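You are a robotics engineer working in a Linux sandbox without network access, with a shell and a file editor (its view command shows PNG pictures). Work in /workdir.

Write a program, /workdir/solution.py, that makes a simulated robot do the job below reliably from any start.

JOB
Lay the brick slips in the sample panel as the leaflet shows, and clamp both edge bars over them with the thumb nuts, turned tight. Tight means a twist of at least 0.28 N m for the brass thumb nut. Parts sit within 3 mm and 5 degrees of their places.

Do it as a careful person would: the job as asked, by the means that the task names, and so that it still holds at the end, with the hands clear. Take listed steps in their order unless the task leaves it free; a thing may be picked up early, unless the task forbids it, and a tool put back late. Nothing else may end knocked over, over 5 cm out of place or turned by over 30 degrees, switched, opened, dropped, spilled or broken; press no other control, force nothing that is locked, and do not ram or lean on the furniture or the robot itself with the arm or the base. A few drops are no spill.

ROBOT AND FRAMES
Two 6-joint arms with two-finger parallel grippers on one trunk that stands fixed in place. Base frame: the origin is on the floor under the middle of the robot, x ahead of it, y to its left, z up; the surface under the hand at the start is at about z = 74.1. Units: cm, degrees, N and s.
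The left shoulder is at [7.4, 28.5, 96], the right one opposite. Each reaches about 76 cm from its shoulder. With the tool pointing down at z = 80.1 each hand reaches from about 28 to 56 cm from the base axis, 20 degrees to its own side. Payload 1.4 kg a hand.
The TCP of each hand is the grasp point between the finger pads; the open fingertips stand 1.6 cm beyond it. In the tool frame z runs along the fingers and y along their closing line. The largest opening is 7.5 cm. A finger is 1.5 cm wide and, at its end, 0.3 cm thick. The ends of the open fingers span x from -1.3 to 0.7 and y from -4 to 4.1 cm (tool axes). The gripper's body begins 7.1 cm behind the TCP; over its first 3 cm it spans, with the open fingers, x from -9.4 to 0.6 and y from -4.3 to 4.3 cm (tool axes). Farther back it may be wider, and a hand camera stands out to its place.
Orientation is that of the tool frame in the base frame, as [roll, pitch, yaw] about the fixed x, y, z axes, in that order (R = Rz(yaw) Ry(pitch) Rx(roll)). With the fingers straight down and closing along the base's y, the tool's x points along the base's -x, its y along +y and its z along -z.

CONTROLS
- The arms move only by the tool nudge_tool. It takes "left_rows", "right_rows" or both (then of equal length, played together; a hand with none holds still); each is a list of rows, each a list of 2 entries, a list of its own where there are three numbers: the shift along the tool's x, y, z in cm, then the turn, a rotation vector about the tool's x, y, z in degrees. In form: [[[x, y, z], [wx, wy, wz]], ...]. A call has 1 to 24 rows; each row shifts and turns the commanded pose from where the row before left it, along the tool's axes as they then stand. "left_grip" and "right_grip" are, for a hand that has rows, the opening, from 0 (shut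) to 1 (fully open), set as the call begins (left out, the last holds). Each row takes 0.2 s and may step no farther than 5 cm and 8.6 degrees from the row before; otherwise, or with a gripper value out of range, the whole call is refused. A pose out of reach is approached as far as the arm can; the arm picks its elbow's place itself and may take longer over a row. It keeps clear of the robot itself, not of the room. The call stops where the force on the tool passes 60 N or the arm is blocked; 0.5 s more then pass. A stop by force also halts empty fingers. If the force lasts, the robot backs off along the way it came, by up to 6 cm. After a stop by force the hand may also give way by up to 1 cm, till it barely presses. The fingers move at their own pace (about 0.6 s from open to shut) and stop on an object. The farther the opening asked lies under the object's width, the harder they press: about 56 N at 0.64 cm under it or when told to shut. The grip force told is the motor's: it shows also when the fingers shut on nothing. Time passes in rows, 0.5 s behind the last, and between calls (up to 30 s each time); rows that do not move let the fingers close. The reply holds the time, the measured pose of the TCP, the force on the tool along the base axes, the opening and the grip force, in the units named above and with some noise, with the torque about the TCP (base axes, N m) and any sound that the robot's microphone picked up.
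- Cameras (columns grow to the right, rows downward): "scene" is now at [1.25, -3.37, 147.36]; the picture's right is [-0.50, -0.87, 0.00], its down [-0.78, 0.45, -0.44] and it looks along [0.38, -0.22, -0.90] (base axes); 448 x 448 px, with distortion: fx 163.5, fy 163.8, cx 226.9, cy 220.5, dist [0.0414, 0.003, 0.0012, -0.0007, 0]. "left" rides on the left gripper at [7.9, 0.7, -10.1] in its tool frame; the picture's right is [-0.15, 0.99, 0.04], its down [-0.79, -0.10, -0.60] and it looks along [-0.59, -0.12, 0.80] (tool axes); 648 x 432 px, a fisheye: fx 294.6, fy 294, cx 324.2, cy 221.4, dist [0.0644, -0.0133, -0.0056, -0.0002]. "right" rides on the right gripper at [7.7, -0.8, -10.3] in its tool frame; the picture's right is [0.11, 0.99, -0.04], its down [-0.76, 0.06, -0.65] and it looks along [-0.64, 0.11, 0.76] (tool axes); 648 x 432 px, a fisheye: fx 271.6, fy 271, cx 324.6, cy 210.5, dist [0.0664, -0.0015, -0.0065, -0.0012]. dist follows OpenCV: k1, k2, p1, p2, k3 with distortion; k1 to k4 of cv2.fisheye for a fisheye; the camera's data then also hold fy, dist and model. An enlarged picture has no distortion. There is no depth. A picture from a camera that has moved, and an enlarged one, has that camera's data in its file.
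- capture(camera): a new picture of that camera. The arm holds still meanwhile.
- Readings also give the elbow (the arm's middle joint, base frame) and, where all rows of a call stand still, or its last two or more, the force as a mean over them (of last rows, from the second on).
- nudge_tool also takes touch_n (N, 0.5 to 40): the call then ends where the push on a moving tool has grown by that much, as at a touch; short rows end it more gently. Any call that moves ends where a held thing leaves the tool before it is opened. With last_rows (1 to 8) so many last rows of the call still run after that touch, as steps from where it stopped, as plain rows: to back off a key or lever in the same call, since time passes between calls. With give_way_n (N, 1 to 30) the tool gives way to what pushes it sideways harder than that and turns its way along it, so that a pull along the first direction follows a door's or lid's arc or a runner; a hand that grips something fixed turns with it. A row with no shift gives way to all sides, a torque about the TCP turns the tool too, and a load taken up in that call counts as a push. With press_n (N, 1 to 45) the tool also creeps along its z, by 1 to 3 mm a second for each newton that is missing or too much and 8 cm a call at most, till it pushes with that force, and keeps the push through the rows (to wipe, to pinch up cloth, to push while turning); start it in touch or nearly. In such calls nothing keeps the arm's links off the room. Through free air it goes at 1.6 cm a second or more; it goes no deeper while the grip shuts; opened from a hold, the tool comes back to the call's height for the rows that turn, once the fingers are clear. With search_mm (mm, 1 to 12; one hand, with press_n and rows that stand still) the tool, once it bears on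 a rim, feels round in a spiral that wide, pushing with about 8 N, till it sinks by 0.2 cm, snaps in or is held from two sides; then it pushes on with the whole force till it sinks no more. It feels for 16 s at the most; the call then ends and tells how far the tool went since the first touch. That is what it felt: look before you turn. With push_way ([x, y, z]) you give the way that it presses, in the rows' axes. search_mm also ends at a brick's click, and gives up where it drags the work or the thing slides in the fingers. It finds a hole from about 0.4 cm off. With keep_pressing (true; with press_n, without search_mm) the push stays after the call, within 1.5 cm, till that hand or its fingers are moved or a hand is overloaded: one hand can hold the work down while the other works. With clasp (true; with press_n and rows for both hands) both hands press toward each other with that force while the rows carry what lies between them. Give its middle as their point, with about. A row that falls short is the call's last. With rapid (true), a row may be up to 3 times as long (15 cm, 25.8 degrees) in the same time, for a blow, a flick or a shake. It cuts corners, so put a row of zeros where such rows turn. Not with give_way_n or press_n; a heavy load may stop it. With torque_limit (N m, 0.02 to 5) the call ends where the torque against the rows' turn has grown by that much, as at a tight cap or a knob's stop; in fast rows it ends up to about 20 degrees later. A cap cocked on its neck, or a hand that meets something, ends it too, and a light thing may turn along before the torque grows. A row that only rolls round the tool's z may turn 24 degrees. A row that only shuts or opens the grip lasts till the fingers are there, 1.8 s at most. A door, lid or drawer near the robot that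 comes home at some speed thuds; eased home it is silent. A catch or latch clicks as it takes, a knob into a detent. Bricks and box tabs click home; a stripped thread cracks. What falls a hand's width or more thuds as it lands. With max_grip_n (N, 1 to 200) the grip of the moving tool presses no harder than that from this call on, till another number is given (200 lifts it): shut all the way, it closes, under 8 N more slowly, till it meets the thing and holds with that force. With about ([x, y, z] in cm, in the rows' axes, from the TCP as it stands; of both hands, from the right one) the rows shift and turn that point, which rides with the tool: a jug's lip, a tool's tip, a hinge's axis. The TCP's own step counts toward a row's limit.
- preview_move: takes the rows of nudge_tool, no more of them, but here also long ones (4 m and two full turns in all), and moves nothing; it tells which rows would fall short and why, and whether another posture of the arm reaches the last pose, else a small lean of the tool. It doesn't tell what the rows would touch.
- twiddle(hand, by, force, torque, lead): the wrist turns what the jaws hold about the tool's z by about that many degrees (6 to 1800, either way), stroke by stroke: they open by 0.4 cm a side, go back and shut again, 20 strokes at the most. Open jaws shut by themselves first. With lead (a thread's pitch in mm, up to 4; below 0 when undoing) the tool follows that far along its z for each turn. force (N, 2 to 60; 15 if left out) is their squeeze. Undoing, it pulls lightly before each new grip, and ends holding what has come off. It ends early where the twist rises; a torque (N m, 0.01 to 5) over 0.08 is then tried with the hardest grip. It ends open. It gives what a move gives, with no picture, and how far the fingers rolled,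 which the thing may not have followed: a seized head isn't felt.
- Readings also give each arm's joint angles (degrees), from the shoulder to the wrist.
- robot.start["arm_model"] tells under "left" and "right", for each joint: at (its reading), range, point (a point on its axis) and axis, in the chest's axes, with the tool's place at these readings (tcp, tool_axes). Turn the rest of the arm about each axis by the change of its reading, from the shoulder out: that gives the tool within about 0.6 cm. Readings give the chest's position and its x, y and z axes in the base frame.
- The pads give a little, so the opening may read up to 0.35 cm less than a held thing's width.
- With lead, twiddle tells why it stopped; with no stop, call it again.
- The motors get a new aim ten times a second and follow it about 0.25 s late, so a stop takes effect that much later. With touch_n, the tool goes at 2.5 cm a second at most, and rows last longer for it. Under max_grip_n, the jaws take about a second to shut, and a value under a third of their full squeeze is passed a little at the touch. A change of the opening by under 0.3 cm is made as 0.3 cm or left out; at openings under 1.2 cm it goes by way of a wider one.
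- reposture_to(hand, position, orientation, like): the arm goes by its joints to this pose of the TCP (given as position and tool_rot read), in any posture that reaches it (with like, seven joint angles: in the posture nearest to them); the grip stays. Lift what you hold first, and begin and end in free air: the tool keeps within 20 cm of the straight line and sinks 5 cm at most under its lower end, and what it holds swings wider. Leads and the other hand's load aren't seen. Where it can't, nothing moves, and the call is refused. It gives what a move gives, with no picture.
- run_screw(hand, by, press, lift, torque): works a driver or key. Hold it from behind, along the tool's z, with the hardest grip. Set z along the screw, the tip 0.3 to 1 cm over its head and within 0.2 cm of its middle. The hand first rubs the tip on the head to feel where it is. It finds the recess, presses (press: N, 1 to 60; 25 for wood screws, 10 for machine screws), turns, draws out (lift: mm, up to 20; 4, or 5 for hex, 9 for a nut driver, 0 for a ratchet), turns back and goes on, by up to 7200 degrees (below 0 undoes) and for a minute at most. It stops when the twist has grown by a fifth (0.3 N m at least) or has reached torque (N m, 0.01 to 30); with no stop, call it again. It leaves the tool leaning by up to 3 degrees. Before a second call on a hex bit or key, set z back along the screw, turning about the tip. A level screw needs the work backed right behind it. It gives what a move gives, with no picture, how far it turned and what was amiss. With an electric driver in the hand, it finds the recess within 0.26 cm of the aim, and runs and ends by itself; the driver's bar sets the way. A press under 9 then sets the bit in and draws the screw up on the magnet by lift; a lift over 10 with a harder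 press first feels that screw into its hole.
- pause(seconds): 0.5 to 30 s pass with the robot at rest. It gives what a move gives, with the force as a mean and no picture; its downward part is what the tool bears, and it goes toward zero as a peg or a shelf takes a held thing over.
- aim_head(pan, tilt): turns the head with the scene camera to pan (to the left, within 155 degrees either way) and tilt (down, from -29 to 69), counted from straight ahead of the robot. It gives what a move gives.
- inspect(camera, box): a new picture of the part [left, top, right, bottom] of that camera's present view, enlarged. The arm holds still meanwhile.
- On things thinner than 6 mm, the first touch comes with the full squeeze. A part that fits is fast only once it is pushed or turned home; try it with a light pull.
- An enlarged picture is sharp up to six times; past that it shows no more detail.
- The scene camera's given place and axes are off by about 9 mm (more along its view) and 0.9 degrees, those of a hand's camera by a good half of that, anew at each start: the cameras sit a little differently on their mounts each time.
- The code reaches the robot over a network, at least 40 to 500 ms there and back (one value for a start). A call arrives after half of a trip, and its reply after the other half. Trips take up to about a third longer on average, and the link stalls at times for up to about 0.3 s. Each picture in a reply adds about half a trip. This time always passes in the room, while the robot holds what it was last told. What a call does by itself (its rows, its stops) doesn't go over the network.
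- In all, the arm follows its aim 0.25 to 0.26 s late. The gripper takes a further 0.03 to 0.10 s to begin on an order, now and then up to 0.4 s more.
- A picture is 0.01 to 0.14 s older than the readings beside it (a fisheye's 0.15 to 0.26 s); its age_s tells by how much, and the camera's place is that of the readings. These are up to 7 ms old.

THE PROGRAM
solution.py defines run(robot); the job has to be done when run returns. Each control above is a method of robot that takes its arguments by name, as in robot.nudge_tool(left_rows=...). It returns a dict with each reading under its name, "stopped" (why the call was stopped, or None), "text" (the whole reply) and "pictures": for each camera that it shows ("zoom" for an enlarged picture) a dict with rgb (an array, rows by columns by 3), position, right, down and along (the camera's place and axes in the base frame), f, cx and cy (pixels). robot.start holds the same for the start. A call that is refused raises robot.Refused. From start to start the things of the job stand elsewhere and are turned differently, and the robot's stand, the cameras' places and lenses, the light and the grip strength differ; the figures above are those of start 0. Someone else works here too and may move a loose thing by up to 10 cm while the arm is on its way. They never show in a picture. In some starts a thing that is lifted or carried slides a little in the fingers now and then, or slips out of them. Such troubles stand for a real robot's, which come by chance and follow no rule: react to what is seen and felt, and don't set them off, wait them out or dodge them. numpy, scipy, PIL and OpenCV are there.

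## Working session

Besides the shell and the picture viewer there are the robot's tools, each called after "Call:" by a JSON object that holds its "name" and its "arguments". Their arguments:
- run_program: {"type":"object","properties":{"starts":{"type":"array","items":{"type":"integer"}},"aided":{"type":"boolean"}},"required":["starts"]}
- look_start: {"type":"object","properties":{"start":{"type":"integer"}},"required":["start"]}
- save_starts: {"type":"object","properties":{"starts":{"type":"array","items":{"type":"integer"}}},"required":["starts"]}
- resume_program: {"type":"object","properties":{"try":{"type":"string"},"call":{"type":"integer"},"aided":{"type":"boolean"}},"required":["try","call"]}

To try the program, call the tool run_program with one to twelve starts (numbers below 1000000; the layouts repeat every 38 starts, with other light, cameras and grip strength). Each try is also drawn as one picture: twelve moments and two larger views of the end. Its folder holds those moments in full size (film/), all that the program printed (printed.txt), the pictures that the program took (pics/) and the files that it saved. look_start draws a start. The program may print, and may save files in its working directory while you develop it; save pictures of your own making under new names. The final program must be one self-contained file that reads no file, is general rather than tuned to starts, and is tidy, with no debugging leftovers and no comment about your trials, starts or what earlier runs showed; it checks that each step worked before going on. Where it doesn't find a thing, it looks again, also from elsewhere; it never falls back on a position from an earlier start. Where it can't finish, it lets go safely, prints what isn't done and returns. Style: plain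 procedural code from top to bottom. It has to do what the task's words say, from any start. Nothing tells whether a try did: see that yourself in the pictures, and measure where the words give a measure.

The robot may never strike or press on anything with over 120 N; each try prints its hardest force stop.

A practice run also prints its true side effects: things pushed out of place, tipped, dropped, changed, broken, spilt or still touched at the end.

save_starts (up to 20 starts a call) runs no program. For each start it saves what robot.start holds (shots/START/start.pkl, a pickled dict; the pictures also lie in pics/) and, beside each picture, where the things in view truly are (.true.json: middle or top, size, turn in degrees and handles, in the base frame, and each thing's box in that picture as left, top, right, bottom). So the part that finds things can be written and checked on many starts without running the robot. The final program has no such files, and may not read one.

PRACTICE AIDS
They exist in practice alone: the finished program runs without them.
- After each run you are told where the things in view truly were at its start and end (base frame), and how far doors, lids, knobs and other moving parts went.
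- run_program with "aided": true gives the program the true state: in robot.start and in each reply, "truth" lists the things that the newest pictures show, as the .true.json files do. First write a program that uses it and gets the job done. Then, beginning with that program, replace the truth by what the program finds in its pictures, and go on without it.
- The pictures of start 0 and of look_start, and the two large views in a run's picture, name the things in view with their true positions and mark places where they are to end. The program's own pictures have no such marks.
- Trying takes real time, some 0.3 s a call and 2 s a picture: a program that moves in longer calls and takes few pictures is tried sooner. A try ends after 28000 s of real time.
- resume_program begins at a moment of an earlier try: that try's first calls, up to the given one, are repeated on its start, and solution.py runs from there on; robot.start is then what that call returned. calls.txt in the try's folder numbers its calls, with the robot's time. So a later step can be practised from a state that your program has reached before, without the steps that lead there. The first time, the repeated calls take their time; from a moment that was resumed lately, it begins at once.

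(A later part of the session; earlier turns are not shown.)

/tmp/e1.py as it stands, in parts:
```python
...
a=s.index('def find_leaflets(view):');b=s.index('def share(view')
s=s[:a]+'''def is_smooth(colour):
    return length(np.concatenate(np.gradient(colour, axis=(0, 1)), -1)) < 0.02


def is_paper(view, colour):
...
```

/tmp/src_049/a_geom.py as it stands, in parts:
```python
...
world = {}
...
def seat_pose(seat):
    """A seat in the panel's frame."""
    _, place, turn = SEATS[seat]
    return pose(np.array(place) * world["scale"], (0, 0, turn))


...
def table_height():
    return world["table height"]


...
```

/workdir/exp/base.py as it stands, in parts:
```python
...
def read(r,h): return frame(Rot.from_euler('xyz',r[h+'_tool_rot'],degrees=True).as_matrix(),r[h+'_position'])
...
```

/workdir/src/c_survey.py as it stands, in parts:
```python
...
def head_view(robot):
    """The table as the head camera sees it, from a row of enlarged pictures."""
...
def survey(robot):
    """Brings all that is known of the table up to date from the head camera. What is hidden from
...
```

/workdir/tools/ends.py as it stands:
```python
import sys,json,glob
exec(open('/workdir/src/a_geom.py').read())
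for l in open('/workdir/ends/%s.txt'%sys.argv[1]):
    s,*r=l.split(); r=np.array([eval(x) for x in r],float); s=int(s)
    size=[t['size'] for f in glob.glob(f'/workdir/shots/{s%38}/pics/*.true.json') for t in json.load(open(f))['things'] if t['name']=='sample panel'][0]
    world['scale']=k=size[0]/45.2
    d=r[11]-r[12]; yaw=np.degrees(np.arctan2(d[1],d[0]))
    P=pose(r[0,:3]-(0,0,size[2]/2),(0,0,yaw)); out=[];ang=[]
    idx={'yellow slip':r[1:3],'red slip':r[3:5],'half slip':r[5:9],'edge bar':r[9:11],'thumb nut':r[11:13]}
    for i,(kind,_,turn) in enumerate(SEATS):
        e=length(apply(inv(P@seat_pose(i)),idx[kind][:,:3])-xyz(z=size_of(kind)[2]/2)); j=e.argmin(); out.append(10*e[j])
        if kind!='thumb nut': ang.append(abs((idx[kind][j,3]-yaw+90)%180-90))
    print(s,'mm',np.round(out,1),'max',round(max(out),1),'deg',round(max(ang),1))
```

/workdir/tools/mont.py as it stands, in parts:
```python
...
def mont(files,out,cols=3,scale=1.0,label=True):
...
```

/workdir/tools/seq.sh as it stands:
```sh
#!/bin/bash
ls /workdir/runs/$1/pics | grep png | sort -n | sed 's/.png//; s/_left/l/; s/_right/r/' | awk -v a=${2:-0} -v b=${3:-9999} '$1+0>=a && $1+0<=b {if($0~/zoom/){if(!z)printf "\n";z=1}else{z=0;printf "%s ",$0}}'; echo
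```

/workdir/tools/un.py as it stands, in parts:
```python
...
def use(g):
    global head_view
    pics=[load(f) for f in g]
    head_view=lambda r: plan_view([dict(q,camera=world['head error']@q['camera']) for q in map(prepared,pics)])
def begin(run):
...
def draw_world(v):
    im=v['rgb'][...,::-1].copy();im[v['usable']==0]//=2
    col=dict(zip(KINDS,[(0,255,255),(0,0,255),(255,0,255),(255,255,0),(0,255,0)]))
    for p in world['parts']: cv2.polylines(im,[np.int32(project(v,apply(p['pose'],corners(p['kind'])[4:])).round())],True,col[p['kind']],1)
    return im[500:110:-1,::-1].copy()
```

```bash
cd /workdir; cat > ends/067.txt <<'E'
1023 43.9,-19.0,76.1,-92 44.2,-8.6,75.8,88 43.6,-29.6,75.8,88 37.0,-18.7,75.8,-92 50.7,-19.3,75.8,-92 51.3,-3.5,75.8,-92 37.4,-3.1,75.8,-92 50.1,-34.9,75.8,88 36.4,-34.6,75.8,-92 43.1,-40.9,77.1,-92 44.6,2.8,77.1,88 44.6,2.8,78.4,179 43.1,-40.9,78.4,37
1024 46.1,-17.8,76.8,-91 46.3,-8.0,76.5,-91 45.9,-27.7,76.5,89 52.5,-18.0,76.5,-91 39.5,-17.6,76.5,-91 52.9,-3.2,76.5,89 39.9,-3.0,76.5,-91 39.3,-32.6,76.5,89 52.3,-32.8,76.5,-91 45.7,-38.3,77.7,-91 46.5,2.7,77.7,89 46.5,2.7,78.9,-2 45.7,-38.3,78.9,153
1025 36.7,-16.9,77.0,-94 36.0,-26.3,76.8,86 37.3,-7.3,76.8,86 30.6,-16.5,76.8,86 43.0,-17.2,76.8,-94 43.9,-3.0,76.8,-94 31.4,-2.3,76.8,-94 29.5,-30.7,76.8,86 42.0,-31.4,76.8,86 35.4,-36.5,78.0,-94 38.1,2.8,78.0,-94 35.4,-36.6,79.1,7 38.1,2.8,79.1,-28
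1026 38.7,-32.9,76.2,-102 40.9,-23.4,76.0,-102 36.5,-42.6,76.0,-102 32.3,-31.6,76.0,77 45.1,-34.3,76.0,-102 35.5,-17.2,76.0,78 41.8,-48.7,76.0,78 48.3,-19.9,76.0,78 29.2,-46.0,76.0,-102 34.3,-52.9,77.2,-102 43.1,-12.9,77.2,-102 34.3,-52.9,78.4,82 43.1,-12.9,78.4,-65
1027 42.6,-17.7,76.9,-84 41.4,-6.7,76.6,-84 43.7,-28.6,76.6,-84 49.8,-17.1,76.6,96 35.4,-18.5,76.6,96 33.8,-2.0,76.6,96 48.3,-0.7,76.6,-84 51.4,-33.5,76.6,96 37.2,-34.9,76.6,96 40.4,5.0,77.9,96 45.0,-40.4,77.9,96 40.4,5.0,79.3,-1 44.9,-40.4,79.3,-176
1028 44.9,-18.7,75.3,-89 44.9,-9.1,75.0,91 45.0,-28.4,75.1,-89 38.5,-18.7,75.1,91 51.3,-18.6,75.1,91 51.2,-4.1,75.0,-89 38.4,-4.3,75.0,-89 38.7,-33.3,75.0,-89 51.5,-33.3,75.0,-89 45.3,-38.9,76.2,-89 44.6,1.5,76.2,91 44.7,1.5,77.4,146 45.2,-39.0,77.4,-140
1029 38.3,-14.8,75.8,-95 39.3,-4.4,75.6,-95 37.5,-25.3,75.6,86 31.5,-14.3,75.6,-95 45.1,-15.3,75.6,-95 30.2,-30.0,75.6,-95 32.7,1.5,75.6,85 46.6,0.2,75.6,85 43.9,-31.1,75.6,-95 36.5,-36.6,76.9,-95 40.1,7.0,76.9,85 40.1,7.0,78.2,-67 36.5,-36.5,78.2,-53
1030 35.6,-31.4,75.4,-94 34.7,-42.1,75.1,86 36.4,-20.6,75.1,-94 28.5,-30.9,75.1,-94 42.6,-31.9,75.1,86 29.7,-14.7,75.1,-95 41.4,-48.0,75.1,86 43.9,-15.9,75.1,86 27.2,-47.1,75.1,-94 37.4,-9.0,76.4,86 33.9,-53.8,76.4,86 37.4,-9.0,77.7,173 33.9,-53.8,77.7,-8
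1031 37.0,-19.5,76.1,-95 36.1,-29.9,75.8,-95 37.9,-9.1,75.8,85 30.2,-18.9,75.8,85 43.9,-20.0,75.8,85 31.5,-3.3,75.8,85 45.3,-4.5,75.8,-95 42.5,-35.8,75.8,85 28.8,-34.6,75.8,85 38.8,2.2,77.1,85 35.1,-41.2,77.1,85 38.9,2.2,78.4,143 35.1,-41.2,78.4,-100
1032 37.1,-26.7,76.8,-95 38.0,-17.3,76.6,-95 36.3,-36.1,76.6,-95 43.4,-27.2,76.6,-95 30.8,-26.2,76.6,-95 44.6,-13.1,76.6,-95 32.1,-12.0,76.6,-95 29.5,-40.5,76.6,-95 42.0,-41.4,76.6,-95 35.4,-46.5,77.8,-95 38.8,-7.0,77.8,85 35.3,-46.5,78.9,51 38.8,-7.0,78.9,-79
1033 43.5,-17.2,76.9,-91 43.7,-6.5,76.6,89 43.4,-28.1,76.6,89 50.7,-17.4,76.6,-90 36.3,-17.2,76.6,89 50.8,-1.1,76.6,-91 36.5,-0.9,76.6,-90 50.5,-33.7,76.6,-90 36.2,-33.5,76.6,90 43.3,-39.8,77.9,-91 43.7,5.3,77.9,89 43.3,-39.8,79.3,157 43.7,5.3,79.3,-109
E
python3 tools/ends.py 067; tools/seq.sh 067_start1022 | tail -14; for s in 1024 1026 1031; do echo == $s; tools/seq.sh 067_start$s; done
```

```text
1023 mm [1.2 1.3 1.3 0.8 2.  1.  0.7 1.8 0.9 0.9 1.  0.9] max 2.0 deg 0.0
1024 mm [0.6 1.  1.3 1.4 0.8 1.2 1.1 1.6 0.6 0.6 0.5 0.5] max 1.6 deg 0.1
1025 mm [1.8 1.6 1.8 1.9 1.4 1.7 1.3 2.  1.7 2.  1.1 1.1] max 2.0 deg 0.1
1026 mm [1.8 1.7 1.7 1.5 1.7 1.7 1.4 1.2 1.1 1.1 1.1 1.1] max 1.8 deg 0.6
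1027 mm [0.7 1.4 1.3 1.1 1.2 1.9 1.9 0.6 1.5 0.6 0.8 0.9] max 1.9 deg 0.3
1028 mm [1.4 1.8 1.4 1.6 1.  0.8 1.2 1.3 1.6 0.7 1.1 0.7] max 1.8 deg 0.3
1029 mm [1.7 2.1 1.8 1.8 1.6 1.8 2.3 1.6 1.7 1.7 1.8 1.9] max 2.3 deg 0.7
1030 mm [1.2 1.1 1.2 1.1 1.3 1.7 1.2 1.4 1.  1.  0.8 0.9] max 1.7 deg 0.5
1031 mm [0.7 0.7 1.2 0.8 0.5 0.6 1.1 0.9 0.7 1.2 0.8 0.8] max 1.2 deg 0.0
1032 mm [1.7 1.7 1.4 1.4 1.7 1.6 1.7 1.9 1.7 1.6 1.1 1. ] max 1.9 deg 0.1
1033 mm [2.  0.9 1.2 1.7 0.9 1.5 1.2 1.8 0.8 0.7 1.3 1.3] max 2.0 deg 0.5
000l 000r 000_scene 
022l 023l 025l 028l 030l 033l 035l 038l 040l 048r 049r 052r 054r 057r 059r 062r 064r 067r 074l 076l 
093r 097r 099r 104r 106r 108r 111r 117r 129r 
140l 142l 146l 150l 153l 156l 161l 167l 173l 185l 
195r 198r 202r 205r 209r 212r 217r 229r 
239l 241l 245l 247l 251l 254l 259l 271l 
282l 284l 288l 291l 295l 301l 303l 308l 313l 325l 
335r 337r 341r 343r 347r 350r 355r 367r 
377l 379l 388l 390l 394l 400l 403l 408l 419l 
429r 431r 435r 437r 440r 443r 449r 451r 455r 460r 471r 
482l 484l 488l 
501r 508r 511r 513r 518r 520r 524r 529r 536r 539r 

== 1024
000l 000r 000_scene 
022l 023l 026l 029l 033l 036l 038l 041l 048r 049r 052r 054r 057r 059r 062r 064r 067r 073r 075r 
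090r 092r 097r 099r 101r 107r 111r 116r 129r 
140l 142l 146l 149l 153l 158l 161l 167l 179l 
188r 190r 197r 199r 203r 205r 211r 223r 233r 
244r 246r 250r 254r 257r 260r 265r 277r 
287l 289l 294l 296l 299l 303l 309l 320l 
330r 332r 337r 340r 344r 346r 351r 363r 
372l 374l 379l 381l 383l 386l 391l 402l 
412r 414r 416r 423r 426r 430r 433r 438r 449r 
459r 461r 465r 
478r 480r 486r 488r 492r 495r 497r 505r 508r 
517r 519r 523r 525r 530r 535r 540r 542r 549r 552r 
562l 564l 568l 570l 573l 577l 582l 585l 
704r 706r 710r 712r 719r 721r 725r 728r 731r 733r 

== 1026
000l 000r 000_scene 
022l 023l 026l 028l 037r 038r 041r 043r 046r 048r 051r 053r 060l 063l 
079r 081r 086r 089r 093r 095r 101r 106r 119r 
130r 132r 137r 139r 143r 147r 152r 164r 
173r 176r 182r 184r 187r 190r 195r 207r 
217l 220l 224l 226l 236r 238r 246r 248r 252r 254r 260r 272r 
281l 284l 288l 290l 294l 299l 303l 308l 319l 
330l 332l 338l 341l 351r 353r 357r 
371r 373r 380r 383r 387r 389r 392r 397r 408r 
418r 425r 428r 430r 434r 436r 439r 444r 446r 451r 456r 458r 462r 467r 478r 
487r 494r 496r 498r 504r 506r 511r 513r 515r 520r 531r 
541r 543r 547r 550r 553r 558r 561r 568r 571r 
580r 582r 586r 589r 593r 596r 603r 606r 
616r 618r 623r 626r 630r 633r 646r 
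738r 740r 746r 748r 750r 753r 

== 1031
000l 000r 000_scene 
022l 023l 025l 028l 030l 033l 035l 038l 040l 049r 050r 053r 055r 058r 060r 063r 065r 068r 073r 076r 
091r 093r 097r 100r 102r 104r 109r 112r 115r 120r 133r 
144l 146l 150l 153l 155l 160l 172l 
181r 184r 190r 194r 198r 200r 205r 217r 
227l 229l 234l 239l 242l 244l 250l 262l 
273l 275l 279l 281l 286l 289l 294l 305l 
315r 317r 321r 324r 329r 334r 346r 
355r 357r 362r 364r 368r 370r 375r 387r 
396l 404l 406l 408l 412l 415l 418l 423l 428l 439l 
450l 452l 456l 458l 461l 465l 470l 472l 477l 482l 489l 492l 
502r 509r 511r 518r 520r 522r 527r 529r 533r 535r 542r 545r 
555r 557r 561r 563r 566r 570r 
653r 655r 660r 662r 672l 674l 681l 
693l 695l 700l 702l 706l 709l 
```

View /workdir/runs/067_start1022/film.png

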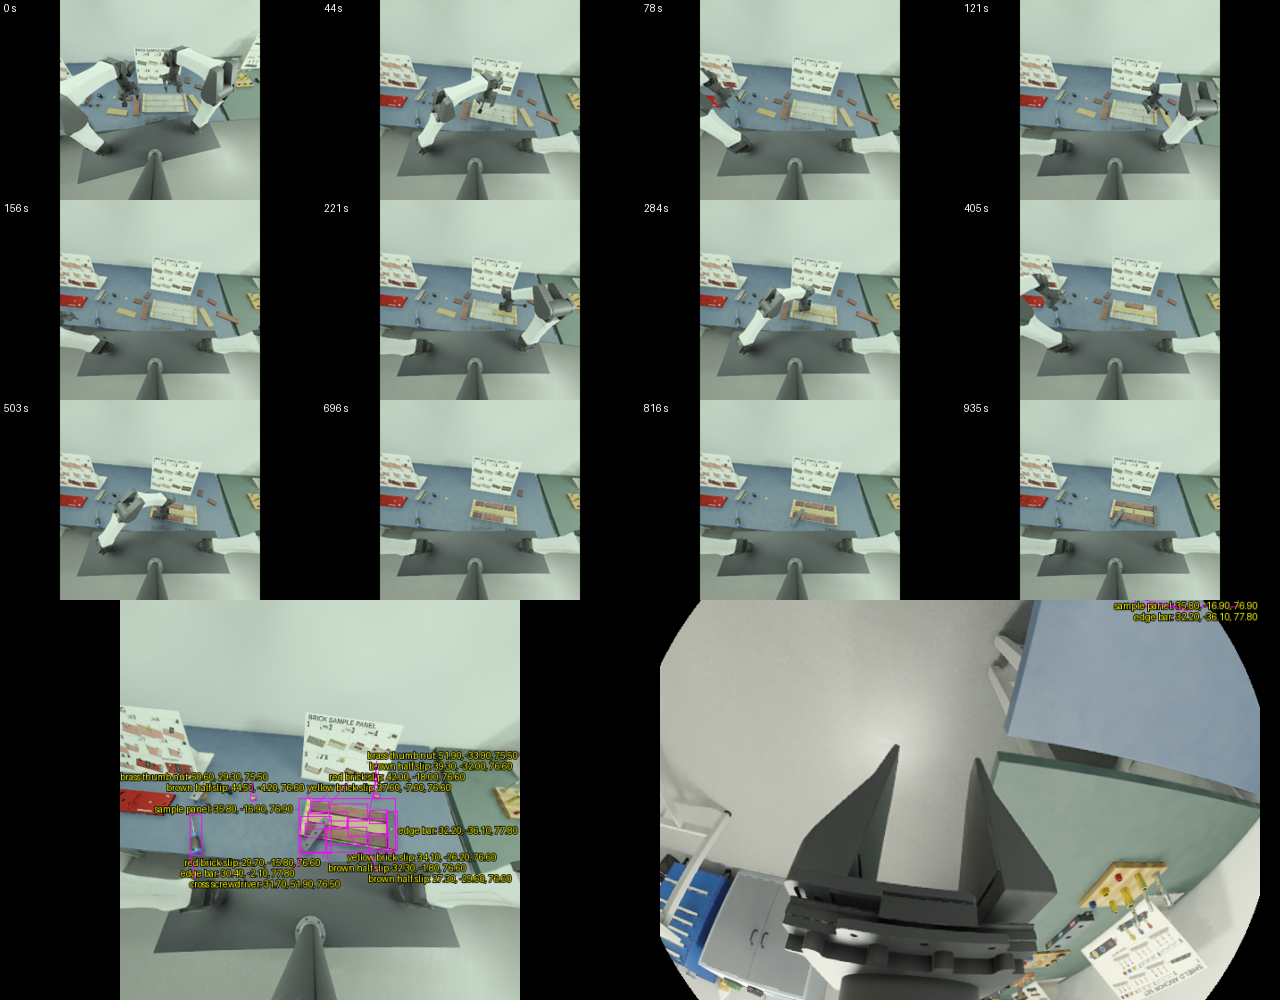

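```bash
cd /workdir; sed -n 198,340p src/d_plan.py; ls -t exp | head -20; grep -l -i drop exp/*; cat exp/u.py
```

```text
def grip_strain(hand, T, opening, sink=0.5):
    """The strain of going down to hand poses from the height for travel."""
    cost = strain(hand, T, opening, sink)
    cost[cost < np.inf] += 0.5 * strain(hand, lifted(hand, T[cost < np.inf]), opening)
    return cost


def seat_strain(hand, kind, seats, grips):
    """For each grip: the least strain of seating the part with it, and the seat and pose for that."""
    choices = [(seat, seat_pose(seat) @ turn) for seat in seats for turn in same_looks(kind)]
    hands = raised(world["panel"] @ np.array([T for _, T in choices])[:, None] @ grips, 1.0)
    costs = grip_strain(hand, hands, size_of(kind)[1])
    if kind == "thumb nut":
        for swing in (-25, 25):
            costs += strain(hand, hands @ pose(turn=(0, 0, swing)), size_of(kind)[1])
        costs[:, slant(grips) > 1] = np.inf
    # Each arm takes the seats on its own side first.
    costs += np.array([[-0.15 * SIDE[hand] * (world["panel"][:3, :3] @ T[:3, 3])[1]] for _, T in choices])
    return costs.min(0), [choices[i] for i in costs.argmin(0)]


def free_spots(kind, turn_step=30):
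    """Poses on the bare table where a part can be put down for a new grip."""
    x, y, turn = (a.ravel() for a in np.meshgrid(np.arange(20, 62, 3), np.arange(-66, 45, 3), np.arange(0, 360, turn_step)))
    spots = pose(xyz(x, y, table_height()), xyz(z=turn))
    return spots[(room_round(kind, spots) > 1.8) & map_value(world["table"], apply(spots, corners(kind))).all(1)]


def righting_grips(tip):
    """Hand poses round a nut that lies tipped over, in its frame, and how poor a grip each is.
    Only those straight across its head are good."""
    turns = (0, 180) if tip == 180 else np.add.outer((0, 90, 180, 270), (-20, 0, 20))
    turn, tilt = (a.ravel() for a in np.meshgrid(turns, (-30, 0, 25, 45)))
    hands = tip_pose(apply(stance(tip), xyz(z=NUT_HEAD * world["scale"])), turn, tilt) @ pose((0, 0, 0.55))
    too_low = 0.2 - apply(hands, finger_points(0))[..., 2].min(1)
    return inv(stance(tip)) @ raised(hands, np.maximum(too_low, 0)), 9 * (turn % 180 != 0)


def plan_righting(part):
    """The next move for a nut on its rim or upside down. It is taken with the hand tilted one way
    and put down with the hand tilted the other way, or first put where a hand can do that."""
    kind, tip, opening = part["kind"], tipping(part["pose"]), opening_for(part["kind"])
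    (grips, poor), turns, spots = righting_grips(tip), same_looks(kind)[:1 if tip == 90 else None], free_spots(kind)
    there = {(hand, by): grip_strain(hand, spots[:, None] @ stance(tip - by) @ grips, opening) + poor for hand in SIDE for by in (0, 75)}
    onward = np.min([(there[hand, 0] + there[hand, 75].min(0)).min(1) for hand in SIDE], 0) + 6
    remote = 0.05 * length(spots[:, :3, 3] - part["pose"][:3, 3]) + 6 / room_round(kind, spots) + variety(len(spots))
    plans = []
    for (hand, by), put in there.items():
        take = grip_strain(hand, part["pose"] @ turns[:, None] @ grips, opening) + variety(len(grips))
        total = take.min(0) + put + remote[:, None] + (poor if by else onward[:, None])
        spot, best = np.unravel_index(total.argmin(), total.shape)
        turn = turns[take[:, best].argmin()]
        plans.append((total[spot, best], hand, turn @ grips[best], None, spots[spot] @ stance(tip - by) @ inv(turn)))
    return min(plans, key=lambda plan: plan[0])


def plan_move(part, away_from=None):
    """The best next move for a part, straight to a seat or to a spot from which it can be seated:
    (cost, hand, grip, seat or None, pose there). With away_from, it only makes room for that part."""
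    kind = part["kind"]
    map_obstacles(part)
    if tipping(part["pose"]):
        return plan_righting(part)
    grips, poor = grips_for(kind)
    take, put, plans = {}, {}, []
    for hand in SIDE:
        take[hand] = poor + grip_strain(hand, part["pose"] @ grips, opening_for(kind)) + variety(len(grips)) + variety(1)
        put[hand], where = seat_strain(hand, kind, open_seats(kind), grips)
        best = np.argmin(take[hand] + put[hand] + poor)
        plans.append(((take[hand] + put[hand] + poor)[best], hand, grips[best], *where[best]))
    spots = free_spots(kind, 360 if kind == "thumb nut" else 30)
    if away_from:
        plans, spots = [(np.inf, None, None, None, None)], spots[length(spots[:, :3, 3] - away_from["pose"][:3, 3]) > 30]
    if min(plan[0] for plan in plans) > 6 and len(spots) and np.isfinite(list(take.values())).any():
        there = {hand: grip_strain(hand, spots[:, None] @ grips, opening_for(kind)) for hand in SIDE}
        onward = np.min([(there[hand] + 2 * poor + put[hand]).min(1) for hand in SIDE], 0)
        by_second_spot = [(there[hand] + poor + (there[hand] + onward[:, None]).min(0)).min(1) + 6 for hand in SIDE]
        onward = np.min([onward] + by_second_spot, 0) + 0.03 * length(spots[:, :3, 3] - part["pose"][:3, 3])
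        for hand in SIDE:
            total = take[hand] + there[hand] + onward[:, None] + 6
            spot, best = np.unravel_index(total.argmin(), total.shape)
            plans.append((total[spot, best], hand, grips[best], None, spots[spot]))
    return min(plans, key=lambda plan: plan[0])


def best_press(hand, part, shift):
    """The least strain of drawing a part along, and the hand's pose in the part's frame for that.
    The fingertips press ahead of the middle, so that the part trails straight."""
    size, way = size_of(part["kind"]), shift @ part["pose"][:3, :3]
    foremost = way * ((size[:2] / 2 - 1.2) / (np.abs(way[:2]) + 1e-9)).min()
    bearing = to_polar(hand, tip_pose(part["pose"][:3, 3]))[0]
    ahead, yaw, tilt, roll = (a.ravel() for a in np.meshgrid((0.25, 1), (bearing, 0), (-30, -15, 0, 15, 30, PAD_TILT, 50, 58, 64), np.arange(-105, 106, 15)))
    presses = tip_pose(apply(part["pose"], ahead[:, None] * foremost + xyz(z=size[2])), yaw, tilt, roll)
    cost = sum(grip_strain(hand, pose(share * shift) @ presses, 0, 3) for share in (0, 0.5, 1)) / 3
    cost += ahead + (tilt / 40) ** 2 + 5 * (tilt > PAD_TILT) + (roll / 120) ** 2 + variety(len(cost))
    return cost.min(), inv(part["pose"]) @ presses[cost.argmin()]


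def plan_slide(part):
    """The first stroke of sliding a part, under the shut fingers, to where it can be gripped:
    (cost, hand, the hand's pose in the part's frame, shift)."""
    kind, start = part["kind"], part["pose"]
    map_obstacles(part)

    def strokes(step, lengths):
        angle, far = np.meshgrid(np.radians(np.arange(0, 360, step)), lengths)
        return xyz(far * np.cos(angle), far * np.sin(angle)).reshape(-1, 3)

    def tightness(before, shifts):
        way = pose(before[:, None] + shifts[:, None] * np.linspace(0.1, 1, 10)[:, None]) @ start
        room = room_round(kind, way)
        free = (room.min(1) > min(0.5, room_round(kind, start) - 0.1)) & (room[:, -1] > 0.5)
        on_table = way[:, -1, 0, 3] > min(start[0, 3] - 0.1, 22)
        return np.where(free & on_table, length(shifts) * (0.15 + 0.5 * np.exp(-room).mean(1)), np.inf)

    first, second = strokes(6, (1.5, 3, 5, 8, 11, 15, 19, 23, 28)), strokes(45, (0, 3, 6, 10))[7:]
    cost = tightness(0 * first, first)
    first, cost = np.repeat(first[cost < np.inf], len(second), 0), np.repeat(cost[cost < np.inf], len(second))
    second = np.resize(second, first.shape)
    cost = cost + tightness(first, second) + 0.7 * second.any(1) + variety(len(cost))
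    first, second, cost = first[cost < np.inf], second[cost < np.inf], cost[cost < np.inf]
    ends, index = np.unique(np.round((first + second) / [1, 2, 1]) * [1, 2, 1], axis=0, return_inverse=True)
    grips, poor = grips_for(kind)
    there = (pose(ends) @ start)[:, None] @ grips[poor < 2]
    cost += np.min([(grip_strain(hand, there, opening_for(kind) + 1) + poor[poor < 2]).min(1) for hand in SIDE], 0)[index]

    plans = [(np.inf, None, None, None)]
    for _ in range(30):
        if not np.isfinite(cost).any():
            break
        best = cost.argmin()
        shift = first[best] * min(1, 12 / length(first[best]))
        for hand in SIDE:
            effort, press = best_press(hand, part, shift)
            plans.append((effort + cost[best], hand, press, shift))
        cost[length(first - first[best]) < 0.1 * length(first[best])] = np.inf
    return min(plans, key=lambda plan: plan[0])


q1.py
w2.py
w1.py
peek.py
t18.py
s4.py
s3.py
s2.py
s1.py
x6.py
x5.py
u.py
d1.py
a1.py
x9.py
x8.py
x7.py
x0.py
x2.py
x4.py
exp/q1.py
exp/s4.py
exp/w2.py

_run=run
def run(robot): _run(Spy(robot))
```

```bash
cd /workdir; cat dev/hooks.py; cat tools/ev.sh
```

```text
# ======== development hooks (never part of the final file)
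import pickle, sys, time, os
np.set_printoptions(suppress=True, precision=2, linewidth=170)
_LOG = open('out.txt', 'w'); _FITS = []; _N = [0]; _LAST = {}
def log(*a):
    print('[%d t%.0f]' % (_N[0], _LAST.get('t', 0)), *a, file=_LOG); _LOG.flush()
class Spy:
    def __init__(s, r): s.r = r; s.start = r.start; s.Refused = r.Refused
    def __getattr__(s, n):
        def f(**k):
            rep = getattr(s.r, n)(**k); _N[0] += 1
            for key in ('t', 'truth'):
                if key in rep: _LAST[key] = rep[key]
            if 't' in rep: _LAST['rep'] = rep
            if rep.get('stopped'): log('STOP', n, rep['stopped'])
            for key in rep:
                if 'sound' in key or 'heard' in key or 'reach' in key: log('SOUND', key, rep[key])
            if n == 'inspect' and k['camera'] == 'scene':
                p = dict(rep['pictures']['zoom']); p['rgb'] = cv2.imencode('.png', p['rgb'])[1]
                pickle.dump(dict(n=_N[0], box=k['box'], pic=p, truth=rep.get('truth')), open('scene.pkl', 'ab'))
            return rep
        return f
def overlay(picture, T, model, text='', guess=None):
    im = picture['rgb'][..., ::-1].copy(); im[picture['usable'] == 0] //= 2
    for TT, col in ((guess, (255, 80, 0)), (T, (0, 200, 0))):
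        if TT is None: continue
        E = model(apply(inv(TT), picture['camera'][:3, 3]))
        for p in project(picture, apply(TT, E[:, :3])):
            if np.abs(p).max() < 2000: cv2.circle(im, (int(p[0] * 16), int(p[1] * 16)), 12 if TT is T else 6, col, -1, cv2.LINE_AA, 4)
    cv2.putText(im, text, (100, im.shape[0] - 10), 0, .6, (0, 255, 255), 2)
    return im
_fit = fit
def fit(picture, guess, model, spread, pivot=(0, 0, 0), tint=None):
    T, s = _fit(picture, guess, model, spread, pivot, tint)
    who = sys._getframe(1).f_code.co_name; loc = sys._getframe(1).f_locals
    if picture.get('model') == 'fisheye':
        meta = {k: v for k, v in picture.items() if k not in ('rgb', 'channels', 'usable')}
        pickle.dump(dict(i=len(_FITS), who=who, up=sys._getframe(2).f_code.co_name, meta=meta, key=picture['rgb'][100:300:20, 200:400:20].tobytes(), usable=cv2.imencode('.png', picture['usable'])[1],
                         guess=guess, spread=spread, pivot=pivot, T=T, s=s, kind=loc.get('kind'), loose=loc.get('loose'), scale=world['scale'], seated=dict(world['seated'])), open('cases.pkl', 'ab'))
    if picture.get('model') == 'fisheye':
        d = gap(pose(pivot), inv(guess) @ T @ pose(pivot))
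        log('   fit#%d' % len(_FITS), who, '%.2f' % s, d)
        _FITS.append(0)
        pickle.dump(cv2.imencode('.jpg', overlay(picture, T, model, '#%d %s %.2f' % (len(_FITS) - 1, who, s)), [1, 85])[1], open('fits.pkl', 'ab'))
    return T, s
NAMES = {'yellow brick slip': 'yellow slip', 'red brick slip': 'red slip', 'brown half slip': 'half slip', 'edge bar': 'edge bar', 'brass thumb nut': 'thumb nut'}
def tpose(t): return pose(t['centre'][:2] + [t['foot_top_z'][0]], (0, 0, t['yaw'] + (90 if t['name'] == 'edge bar' else 0)))
def true_world(tr):
    tr = list({(t['name'], tuple(t['centre'])): t for t in tr if 'centre' in t}.values())
    pan = [t for t in tr if t['name'] == 'sample panel'][0]
    _LAST['pan'] = pan; world['panel'] = tpose(pan); world['table height'] = world['panel'][2, 3]; world.setdefault('scale', pan['size'][0] / 45.2); world.setdefault('seated', {})
    world['parts'] = [dict(kind=NAMES[t['name']], pose=tpose(t)) for t in tr if t['name'] in NAMES and t['foot_top_z'][0] < table_height() + .5]
    H = np.zeros(MAP_SHAPE); P = np.concatenate([map_points(), H[..., None]], -1)
    for t in tr:
        if t['name'] not in NAMES and t is not pan:
            q = np.abs(apply(inv(tpose(t)), P)); s = np.array(t['size']); ins = (q[..., 0] < s[0] / 2) & (q[..., 1] < s[1] / 2)
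            H = np.maximum(H, ins * s[2] * ((1 - q[..., 1] / (s[1] / 2)) if 'leaflet' in t['name'] else 1))
    world['clutter'] = H; world['table'] = P[..., 0] > 17
def true_off(kind, t):
    for x in _LAST.get('truth') or []:
        if x['name'] == 'sample panel': _LAST['pan'] = x
    c = [x for x in _LAST.get('truth') or [] if NAMES.get(x['name']) == kind]
    if not c or 'pan' not in _LAST: return None
    return min([np.r_[apply(inv(tpose(_LAST['pan'])), x['centre']) - t[:3, 3] - (0, 0, size_of(kind)[2] / 2), x['tilt']] for x in c], key=lambda v: length(v[:3]))
def _wrap(name, after):
    f = globals()[name]
    def g(*a, **k):
        n = _N[0]
        try: r = f(*a, **k)
        except Trouble as e: log('TROUBLE in', name, e); raise
        after(r, _N[0] - n, *a, **k); return r
    globals()[name] = g
_wrap('settle', lambda r, n, robot, h, goal, *a, **k: n and log('  settle', r, n, gap(hand_pose(h), goal)))
_wrap('move', lambda r, n, robot, h, goal, **k: log('  move', gap(hand_pose(h), goal), 'lead', gap(arms[h]['read'], arms[h]['aim'])[:3], _LAST['rep'][h + '_force']))
_wrap('line_up', lambda r, n, robot, h, p, t, *a: log('  lined', n, gap(t, inv(r) @ hand_pose(h) @ arms[h]['load']['pose']), 'true', true_off(arms[h]['load']['kind'], t)))
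_wrap('pick_up', lambda r, n, robot, h, part, grip: log('PICKED', h, part['kind'], n, 'vs plan', gap(np.eye(4), grip @ arms[h]['load']['pose']), 'open', arms[h]['opening'], size_of(part['kind'])[1]))
_wrap('seat_load', lambda r, n, robot, h, seat, t: log('SEATED', h, seat, n, gap(t, world['seated'][seat]) if seat in world['seated'] else None, 'true', true_off(SEATS[seat][0], t)))
_wrap('swing', lambda r, n, robot, h, nut, turns, op, **k: log('  swing', r, n, '%.0f' % turns[-1], gap(round_nut(h, nut, turns[-1]), hand_pose(h)), 'Tz', arms[h]['twist'], arms[h]['opening'], _LAST['rep'][h + '_force']))
_wrap('start_nut', lambda r, n, robot, h, seat, turns: log('STARTED', h, seat, n, turns[0], turns[-1], 'true', true_off('thumb nut', seat_pose(seat))))
_wrap('screw_on', lambda r, n, robot, h, seat: log('SCREWED', h, seat, n))
_wrap('slide', lambda r, n, robot, h, part, press, shift: log('SLID', h, part['kind'], n, shift, part['pose'][:2, 3]))
_wrap('set_down', lambda r, n, robot, h, spot: log('SETDOWN', h, n, spot[:2, 3]))
_wrap('travel', lambda r, n, robot, h, goal, *a: log('  travel', h, n, goal[:3, 3], arms[h]['joints'].round()))
_wrap('solve_errors', lambda r, n, h: log('CALIBRATED', h, '%.3f' % world['scale'], arms[h]['errors'].round(1)))
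_wrap('sight_seated', lambda r, n, robot, h, kind, p, t, d: r[2] and log('PERCHED', gap(t, r[1]), 'true', true_off(kind, t)))
_adv = advance
def advance(robot, kind):
    pickle.dump((_N[0], {k: v for k, v in world.items() if k not in ('heights', 'heights with margin', 'room', 'views', 'backdrop')}, {h: {k: v for k, v in a.items() if k != 'sights'} for h, a in arms.items()}), gzip.open('states.pkl.gz', 'ab'))
    log('ADVANCE', kind)
    return _adv(robot, kind)
import gzip

def _parts(): return [(p['kind'][0], p['pose'][:2, 3].round(1).tolist(), *(['perched'] if p.get('perched') else [])) for p in world['parts']]
_wrap('survey', lambda r, n, robot: log('SURVEY', sorted(world['seated']), world['panel'][:3, 3], _parts(), 'MISSING' * any(map(is_missing, KINDS))))
_wrap('search', lambda r, n, robot, place: log('SEARCH', place, n, _parts()))
_wrap('gauge', lambda r, n, robot: log('GAUGED', '%.3f' % world['scale'], table_height()))
_wrap('return_to', lambda r, n, robot, part, seat: log('RETURNED', seat))
_wrap('seat_one', lambda r, n, robot, kind: None)
_wrap('tighten', lambda r, n, robot, h, nut, turns, running: log('TIGHTEN', r, n, running, arms[h]['twist']))
_wrap('draw', lambda r, n, robot, h, *a: log('  DRAWN', r))
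def true_nuts(): return [(np.round(x['centre'], 1).tolist(), round(x['tilt'])) for x in _LAST.get('truth') or [] if x['name'] == 'brass thumb nut']
_sp = sight_part; _fp = fit_part
def sight_part(robot, h, part, *a):
    global fit, fit_part
    if part['kind'] != 'thumb nut': return _sp(robot, h, part, *a)
    got = []
    def rec(picture, *b):
        r = _fp(picture, *b); got.append((r[1], r[0], picture)); return r
    keep, fit, fit_part, guess = fit, _fit, rec, part['pose']
    try: _sp(robot, h, part, *a)
    finally:
        fit, fit_part = keep, _fp
        s, T, picture = max(got, key=lambda g: g[0])
        log('NUTSEEN', tipping(T), ground_under(T)[:3, 3] - (0, 0, table_height()), turn_of(ground_under(T))[2].round(), '#%d' % len(_FITS), ' '.join('%.2f' % max([g[0] for g in got if tipping(g[1]) == k] + [0]) for k in (0, 90, 180)), true_nuts())
        meta = {k: v for k, v in picture.items() if k not in ('rgb', 'channels', 'usable')}
        pickle.dump(dict(i=len(_FITS), meta=meta, rgb=cv2.imencode('.png', picture['rgb'])[1], usable=cv2.imencode('.png', picture['usable'])[1], guess=guess, T=T, s=s, scale=world['scale']), open('nutcases.pkl', 'ab'))
        _FITS.append(0)
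        pickle.dump(cv2.imencode('.jpg', overlay(picture, T, nut_edges, '#%d nut %d %.2f' % (len(_FITS) - 1, tipping(T), s)), [1, 85])[1], open('fits.pkl', 'ab'))
#!/bin/bash
# ev.sh RUNNO starts...
r=$1; shift
for s in "$@"; do echo == $s; grep -hE "TIGHTEN|TROUBLE|STOP|SOUND|PERCHED|RETURNED|SLID" /workdir/runs/${r}_start$s/out.txt | grep -v "torque grew\|in seat_one" | sed 's/out of reach, approached as far as the arm can//; s/; the commanded.*//' | cut -c1-140 | head -${N:-24}; done
```

```bash
cd /workdir; cat exp/s4.py; echo; echo ----; cat exp/w2.py; echo ---; cat exp/s1.py; cat tools/st.py; cat tools/fits.py; cat > /tmp/t18.py <<'E'
exec(open('/workdir/tools/un.py').read())
G=begin('067_start1022');print(world['scale'],world['panel'][:3,3])
world['seated']={s:seat_pose(s) for s in range(8)}
use(G[-1]);survey(None)
for p in world['parts']: print(p['kind'],p['pose'][:3,3]-(0,0,table_height()),p.get('perched'))
v=head_view(None);cv2.imwrite('/tmp/b.png',cv2.resize(draw_world(v)[170:390,280:620],None,fx=1.9,fy=1.9))
mont(['/tmp/b.png','/workdir/runs/067_start1022/pics/488_left.png'],'/tmp/a.png',2,1)
E
python3 /tmp/t18.py
```

```text
def resume(robot):
    w,a=pickle.loads(STATE);world.clear();world.update(w);arms.update(a)
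    for h in SIDE: note(h,robot.start);arms[h].setdefault('barred',[])
    map_obstacles()
class Dropped(Exception): pass
_so=screw_on; DROPS=[((12,26),55,8),((0,10),50,8),((-4,4),50,7),((3,0),60,8),((0,30),50,7),((-2,15),40,9)]
def screw_on(robot,hand,seat):
    if not DROPS: return _so(robot,hand,seat)
    (x,y),tilt,z=DROPS.pop(0);p=world['panel'][:3,3]+(x,y*SIDE[hand],z)
    travel(robot,hand,tip_pose(p,to_polar(hand,tip_pose(p))[0],tilt));set_opening(robot,hand,4);set_opening(robot,hand,0);log('DROPPED');raise Dropped()
def step(robot):
    if FAIL: FAIL.pop();raise Trouble('dropped')
    seat_one(robot,'thumb nut')
FAIL=[]
def run(robot):
    resume(robot);robot=Spy(robot);robot.start={'pictures':{'scene':world['lens']}};look_over(robot)
    while len(open_seats('thumb nut'))>1:
        try: insist(robot,step)
        except Dropped: FAIL.append(1)
        except Trouble: break

----

def resume(robot):
    w,a=pickle.loads(STATE);world.clear();world.update(w);arms.update(a)
    for h in SIDE: note(h,robot.start);arms[h].update(aim=arms[h]['read'])
    map_obstacles()
FAIL=[1]
def step(robot):
    if FAIL: FAIL.pop();raise Trouble('dropped')
    seat_one(robot,'edge bar')
def run(robot):
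    resume(robot);robot=Spy(robot);robot.start={'pictures':{'scene':world['lens']}}
    forget(loose_parts('edge bar')[0])
    arms['right']['load']={'kind':'edge bar','pose':inv(hand_pose('right'))@pose((45.2,1.7,78.8),(0,0,177)),'score':.6,'stance':stance(0)}
    insist(robot,step);look_over(robot)
---

def resume(robot):
    w,a=pickle.loads(STATE);world.clear();world.update(w);arms.update(a)
    for h in SIDE: note(h,robot.start);arms[h].setdefault('barred',[])
    map_obstacles()
def draw2(robot, hand, touch, shift, N, lat):
    arm = arms[hand]
    move(robot, hand, raised(touch, 1.2))
    move(robot, hand, raised(touch, -0.2), touch_n=25)
    send(robot, hand, [arm["aim"]] * int(N/2+1), push=xyz(z=-N));f0=_LAST['rep'][hand+'_force'];z0=apply(hand_pose(hand)-touch,FINGERTIP)
    aims = [pose(share * shift) @ arm["aim"] for share in np.linspace(0, 1, int(5 + length(shift) / 0.7))]
    send(robot, hand, aims, push=xyz(z=-N) + lat * shift / length(shift));f1=_LAST['rep'][hand+'_force'];z1=apply(hand_pose(hand)-touch,FINGERTIP)
    send(robot, hand, [arm["aim"]] * int(N/2+1))
    gone = apply(hand_pose(hand) - touch, FINGERTIP) * [1, 1, 0]
    move(robot, hand, raised(hand_pose(hand), 5.5))
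    return gone,f0,f1,z0,z1
def run(robot):
    resume(robot);robot=Spy(robot);h='right'
    part=min(loose_parts('half slip'),key=lambda p:p['pose'][1,3]);map_obstacles(part)
    for tilt,roll,N,lat,sg in ((0,0,7,4,-1),(50,60,7,4,1),(50,60,14,9,1),(0,0,7,4,-1),(50,90,7,4,1),(45,0,7,4,1),(0,0,7,4,-1),(50,30,7,4,1),(62,75,7,4,1),(0,0,7,4,-1),(42,60,7,4,1),(30,90,7,4,1),(0,0,7,4,-1),(50,105,7,4,1),(62,90,14,9,1)):
        spot=apply(part['pose'],xyz(z=size_of('half slip')[2]));b=to_polar(h,tip_pose(spot))[0]
        press=inv(part['pose'])@tip_pose(spot,b,tilt,roll)
        if not np.isfinite(strain(h,(part['pose']@press)[None],0)[0]):
            roll=-roll;press=inv(part['pose'])@tip_pose(spot,b,tilt,roll)
            if not np.isfinite(strain(h,(part['pose']@press)[None],0)[0]): log('RES skip',tilt,roll);continue
        travel(robot,h,raised(part['pose']@press,5),0);sight_part(robot,h,part,.8,3)
        before=part['pose'];shift=-sg*(2 if sg>0 else 3)*xyz(np.cos(np.radians(b)),np.sin(np.radians(b)))
        gone,f0,f1,z0,z1=draw2(robot,h,before@press,shift,N,lat)
        part['pose']=pose(gone*.6)@before;sight_part(robot,h,part,1.0,8)
        log('RES',tilt,roll,N,(-(before@press)[2,:3]),'finger',gone[:2],'part',gap(before,part['pose'])[[0,1,5]],f0,f1,z0,z1[2].round(2))
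import sys,pickle,gzip,json,glob,numpy as np
run,n=sys.argv[1],int(sys.argv[2]);f=gzip.open(f'/workdir/runs/{run}/states.pkl.gz')
while True:
    k,w,a=pickle.load(f)
    if k==n: break
p=json.load(open(sorted(glob.glob(f'/workdir/runs/{run}/pics/*scene.json'))[0]));w['lens']=dict(f=p['f'],cy=p['cy'],rgb=np.zeros((448,448,3),np.uint8))
pickle.dump((w,a),open('/tmp/state.pkl','wb'))
import sys,pickle,cv2
sys.path.insert(0,'/workdir/tools');from mont import mont
def loadall(f):
    L=[];f=open(f,'rb')
    try:
        while 1:L.append(pickle.load(f))
    except EOFError: return L
if __name__=='__main__':
    L=loadall(sys.argv[1]+'/fits.pkl');ids=[int(a) for a in sys.argv[2:]]
    mont([cv2.imdecode(L[i],1) for i in ids],'/tmp/a.png',2 if len(ids)<=4 else 3,1 if len(ids)<=4 else .75)
0.922566371681416 [ 36.59 -16.04  75.42]
edge bar [31.48 -1.33  1.2 ] True
thumb nut [ 52.54 -32.76   0.  ] False
thumb nut [50.7  29.99  0.  ] False
```

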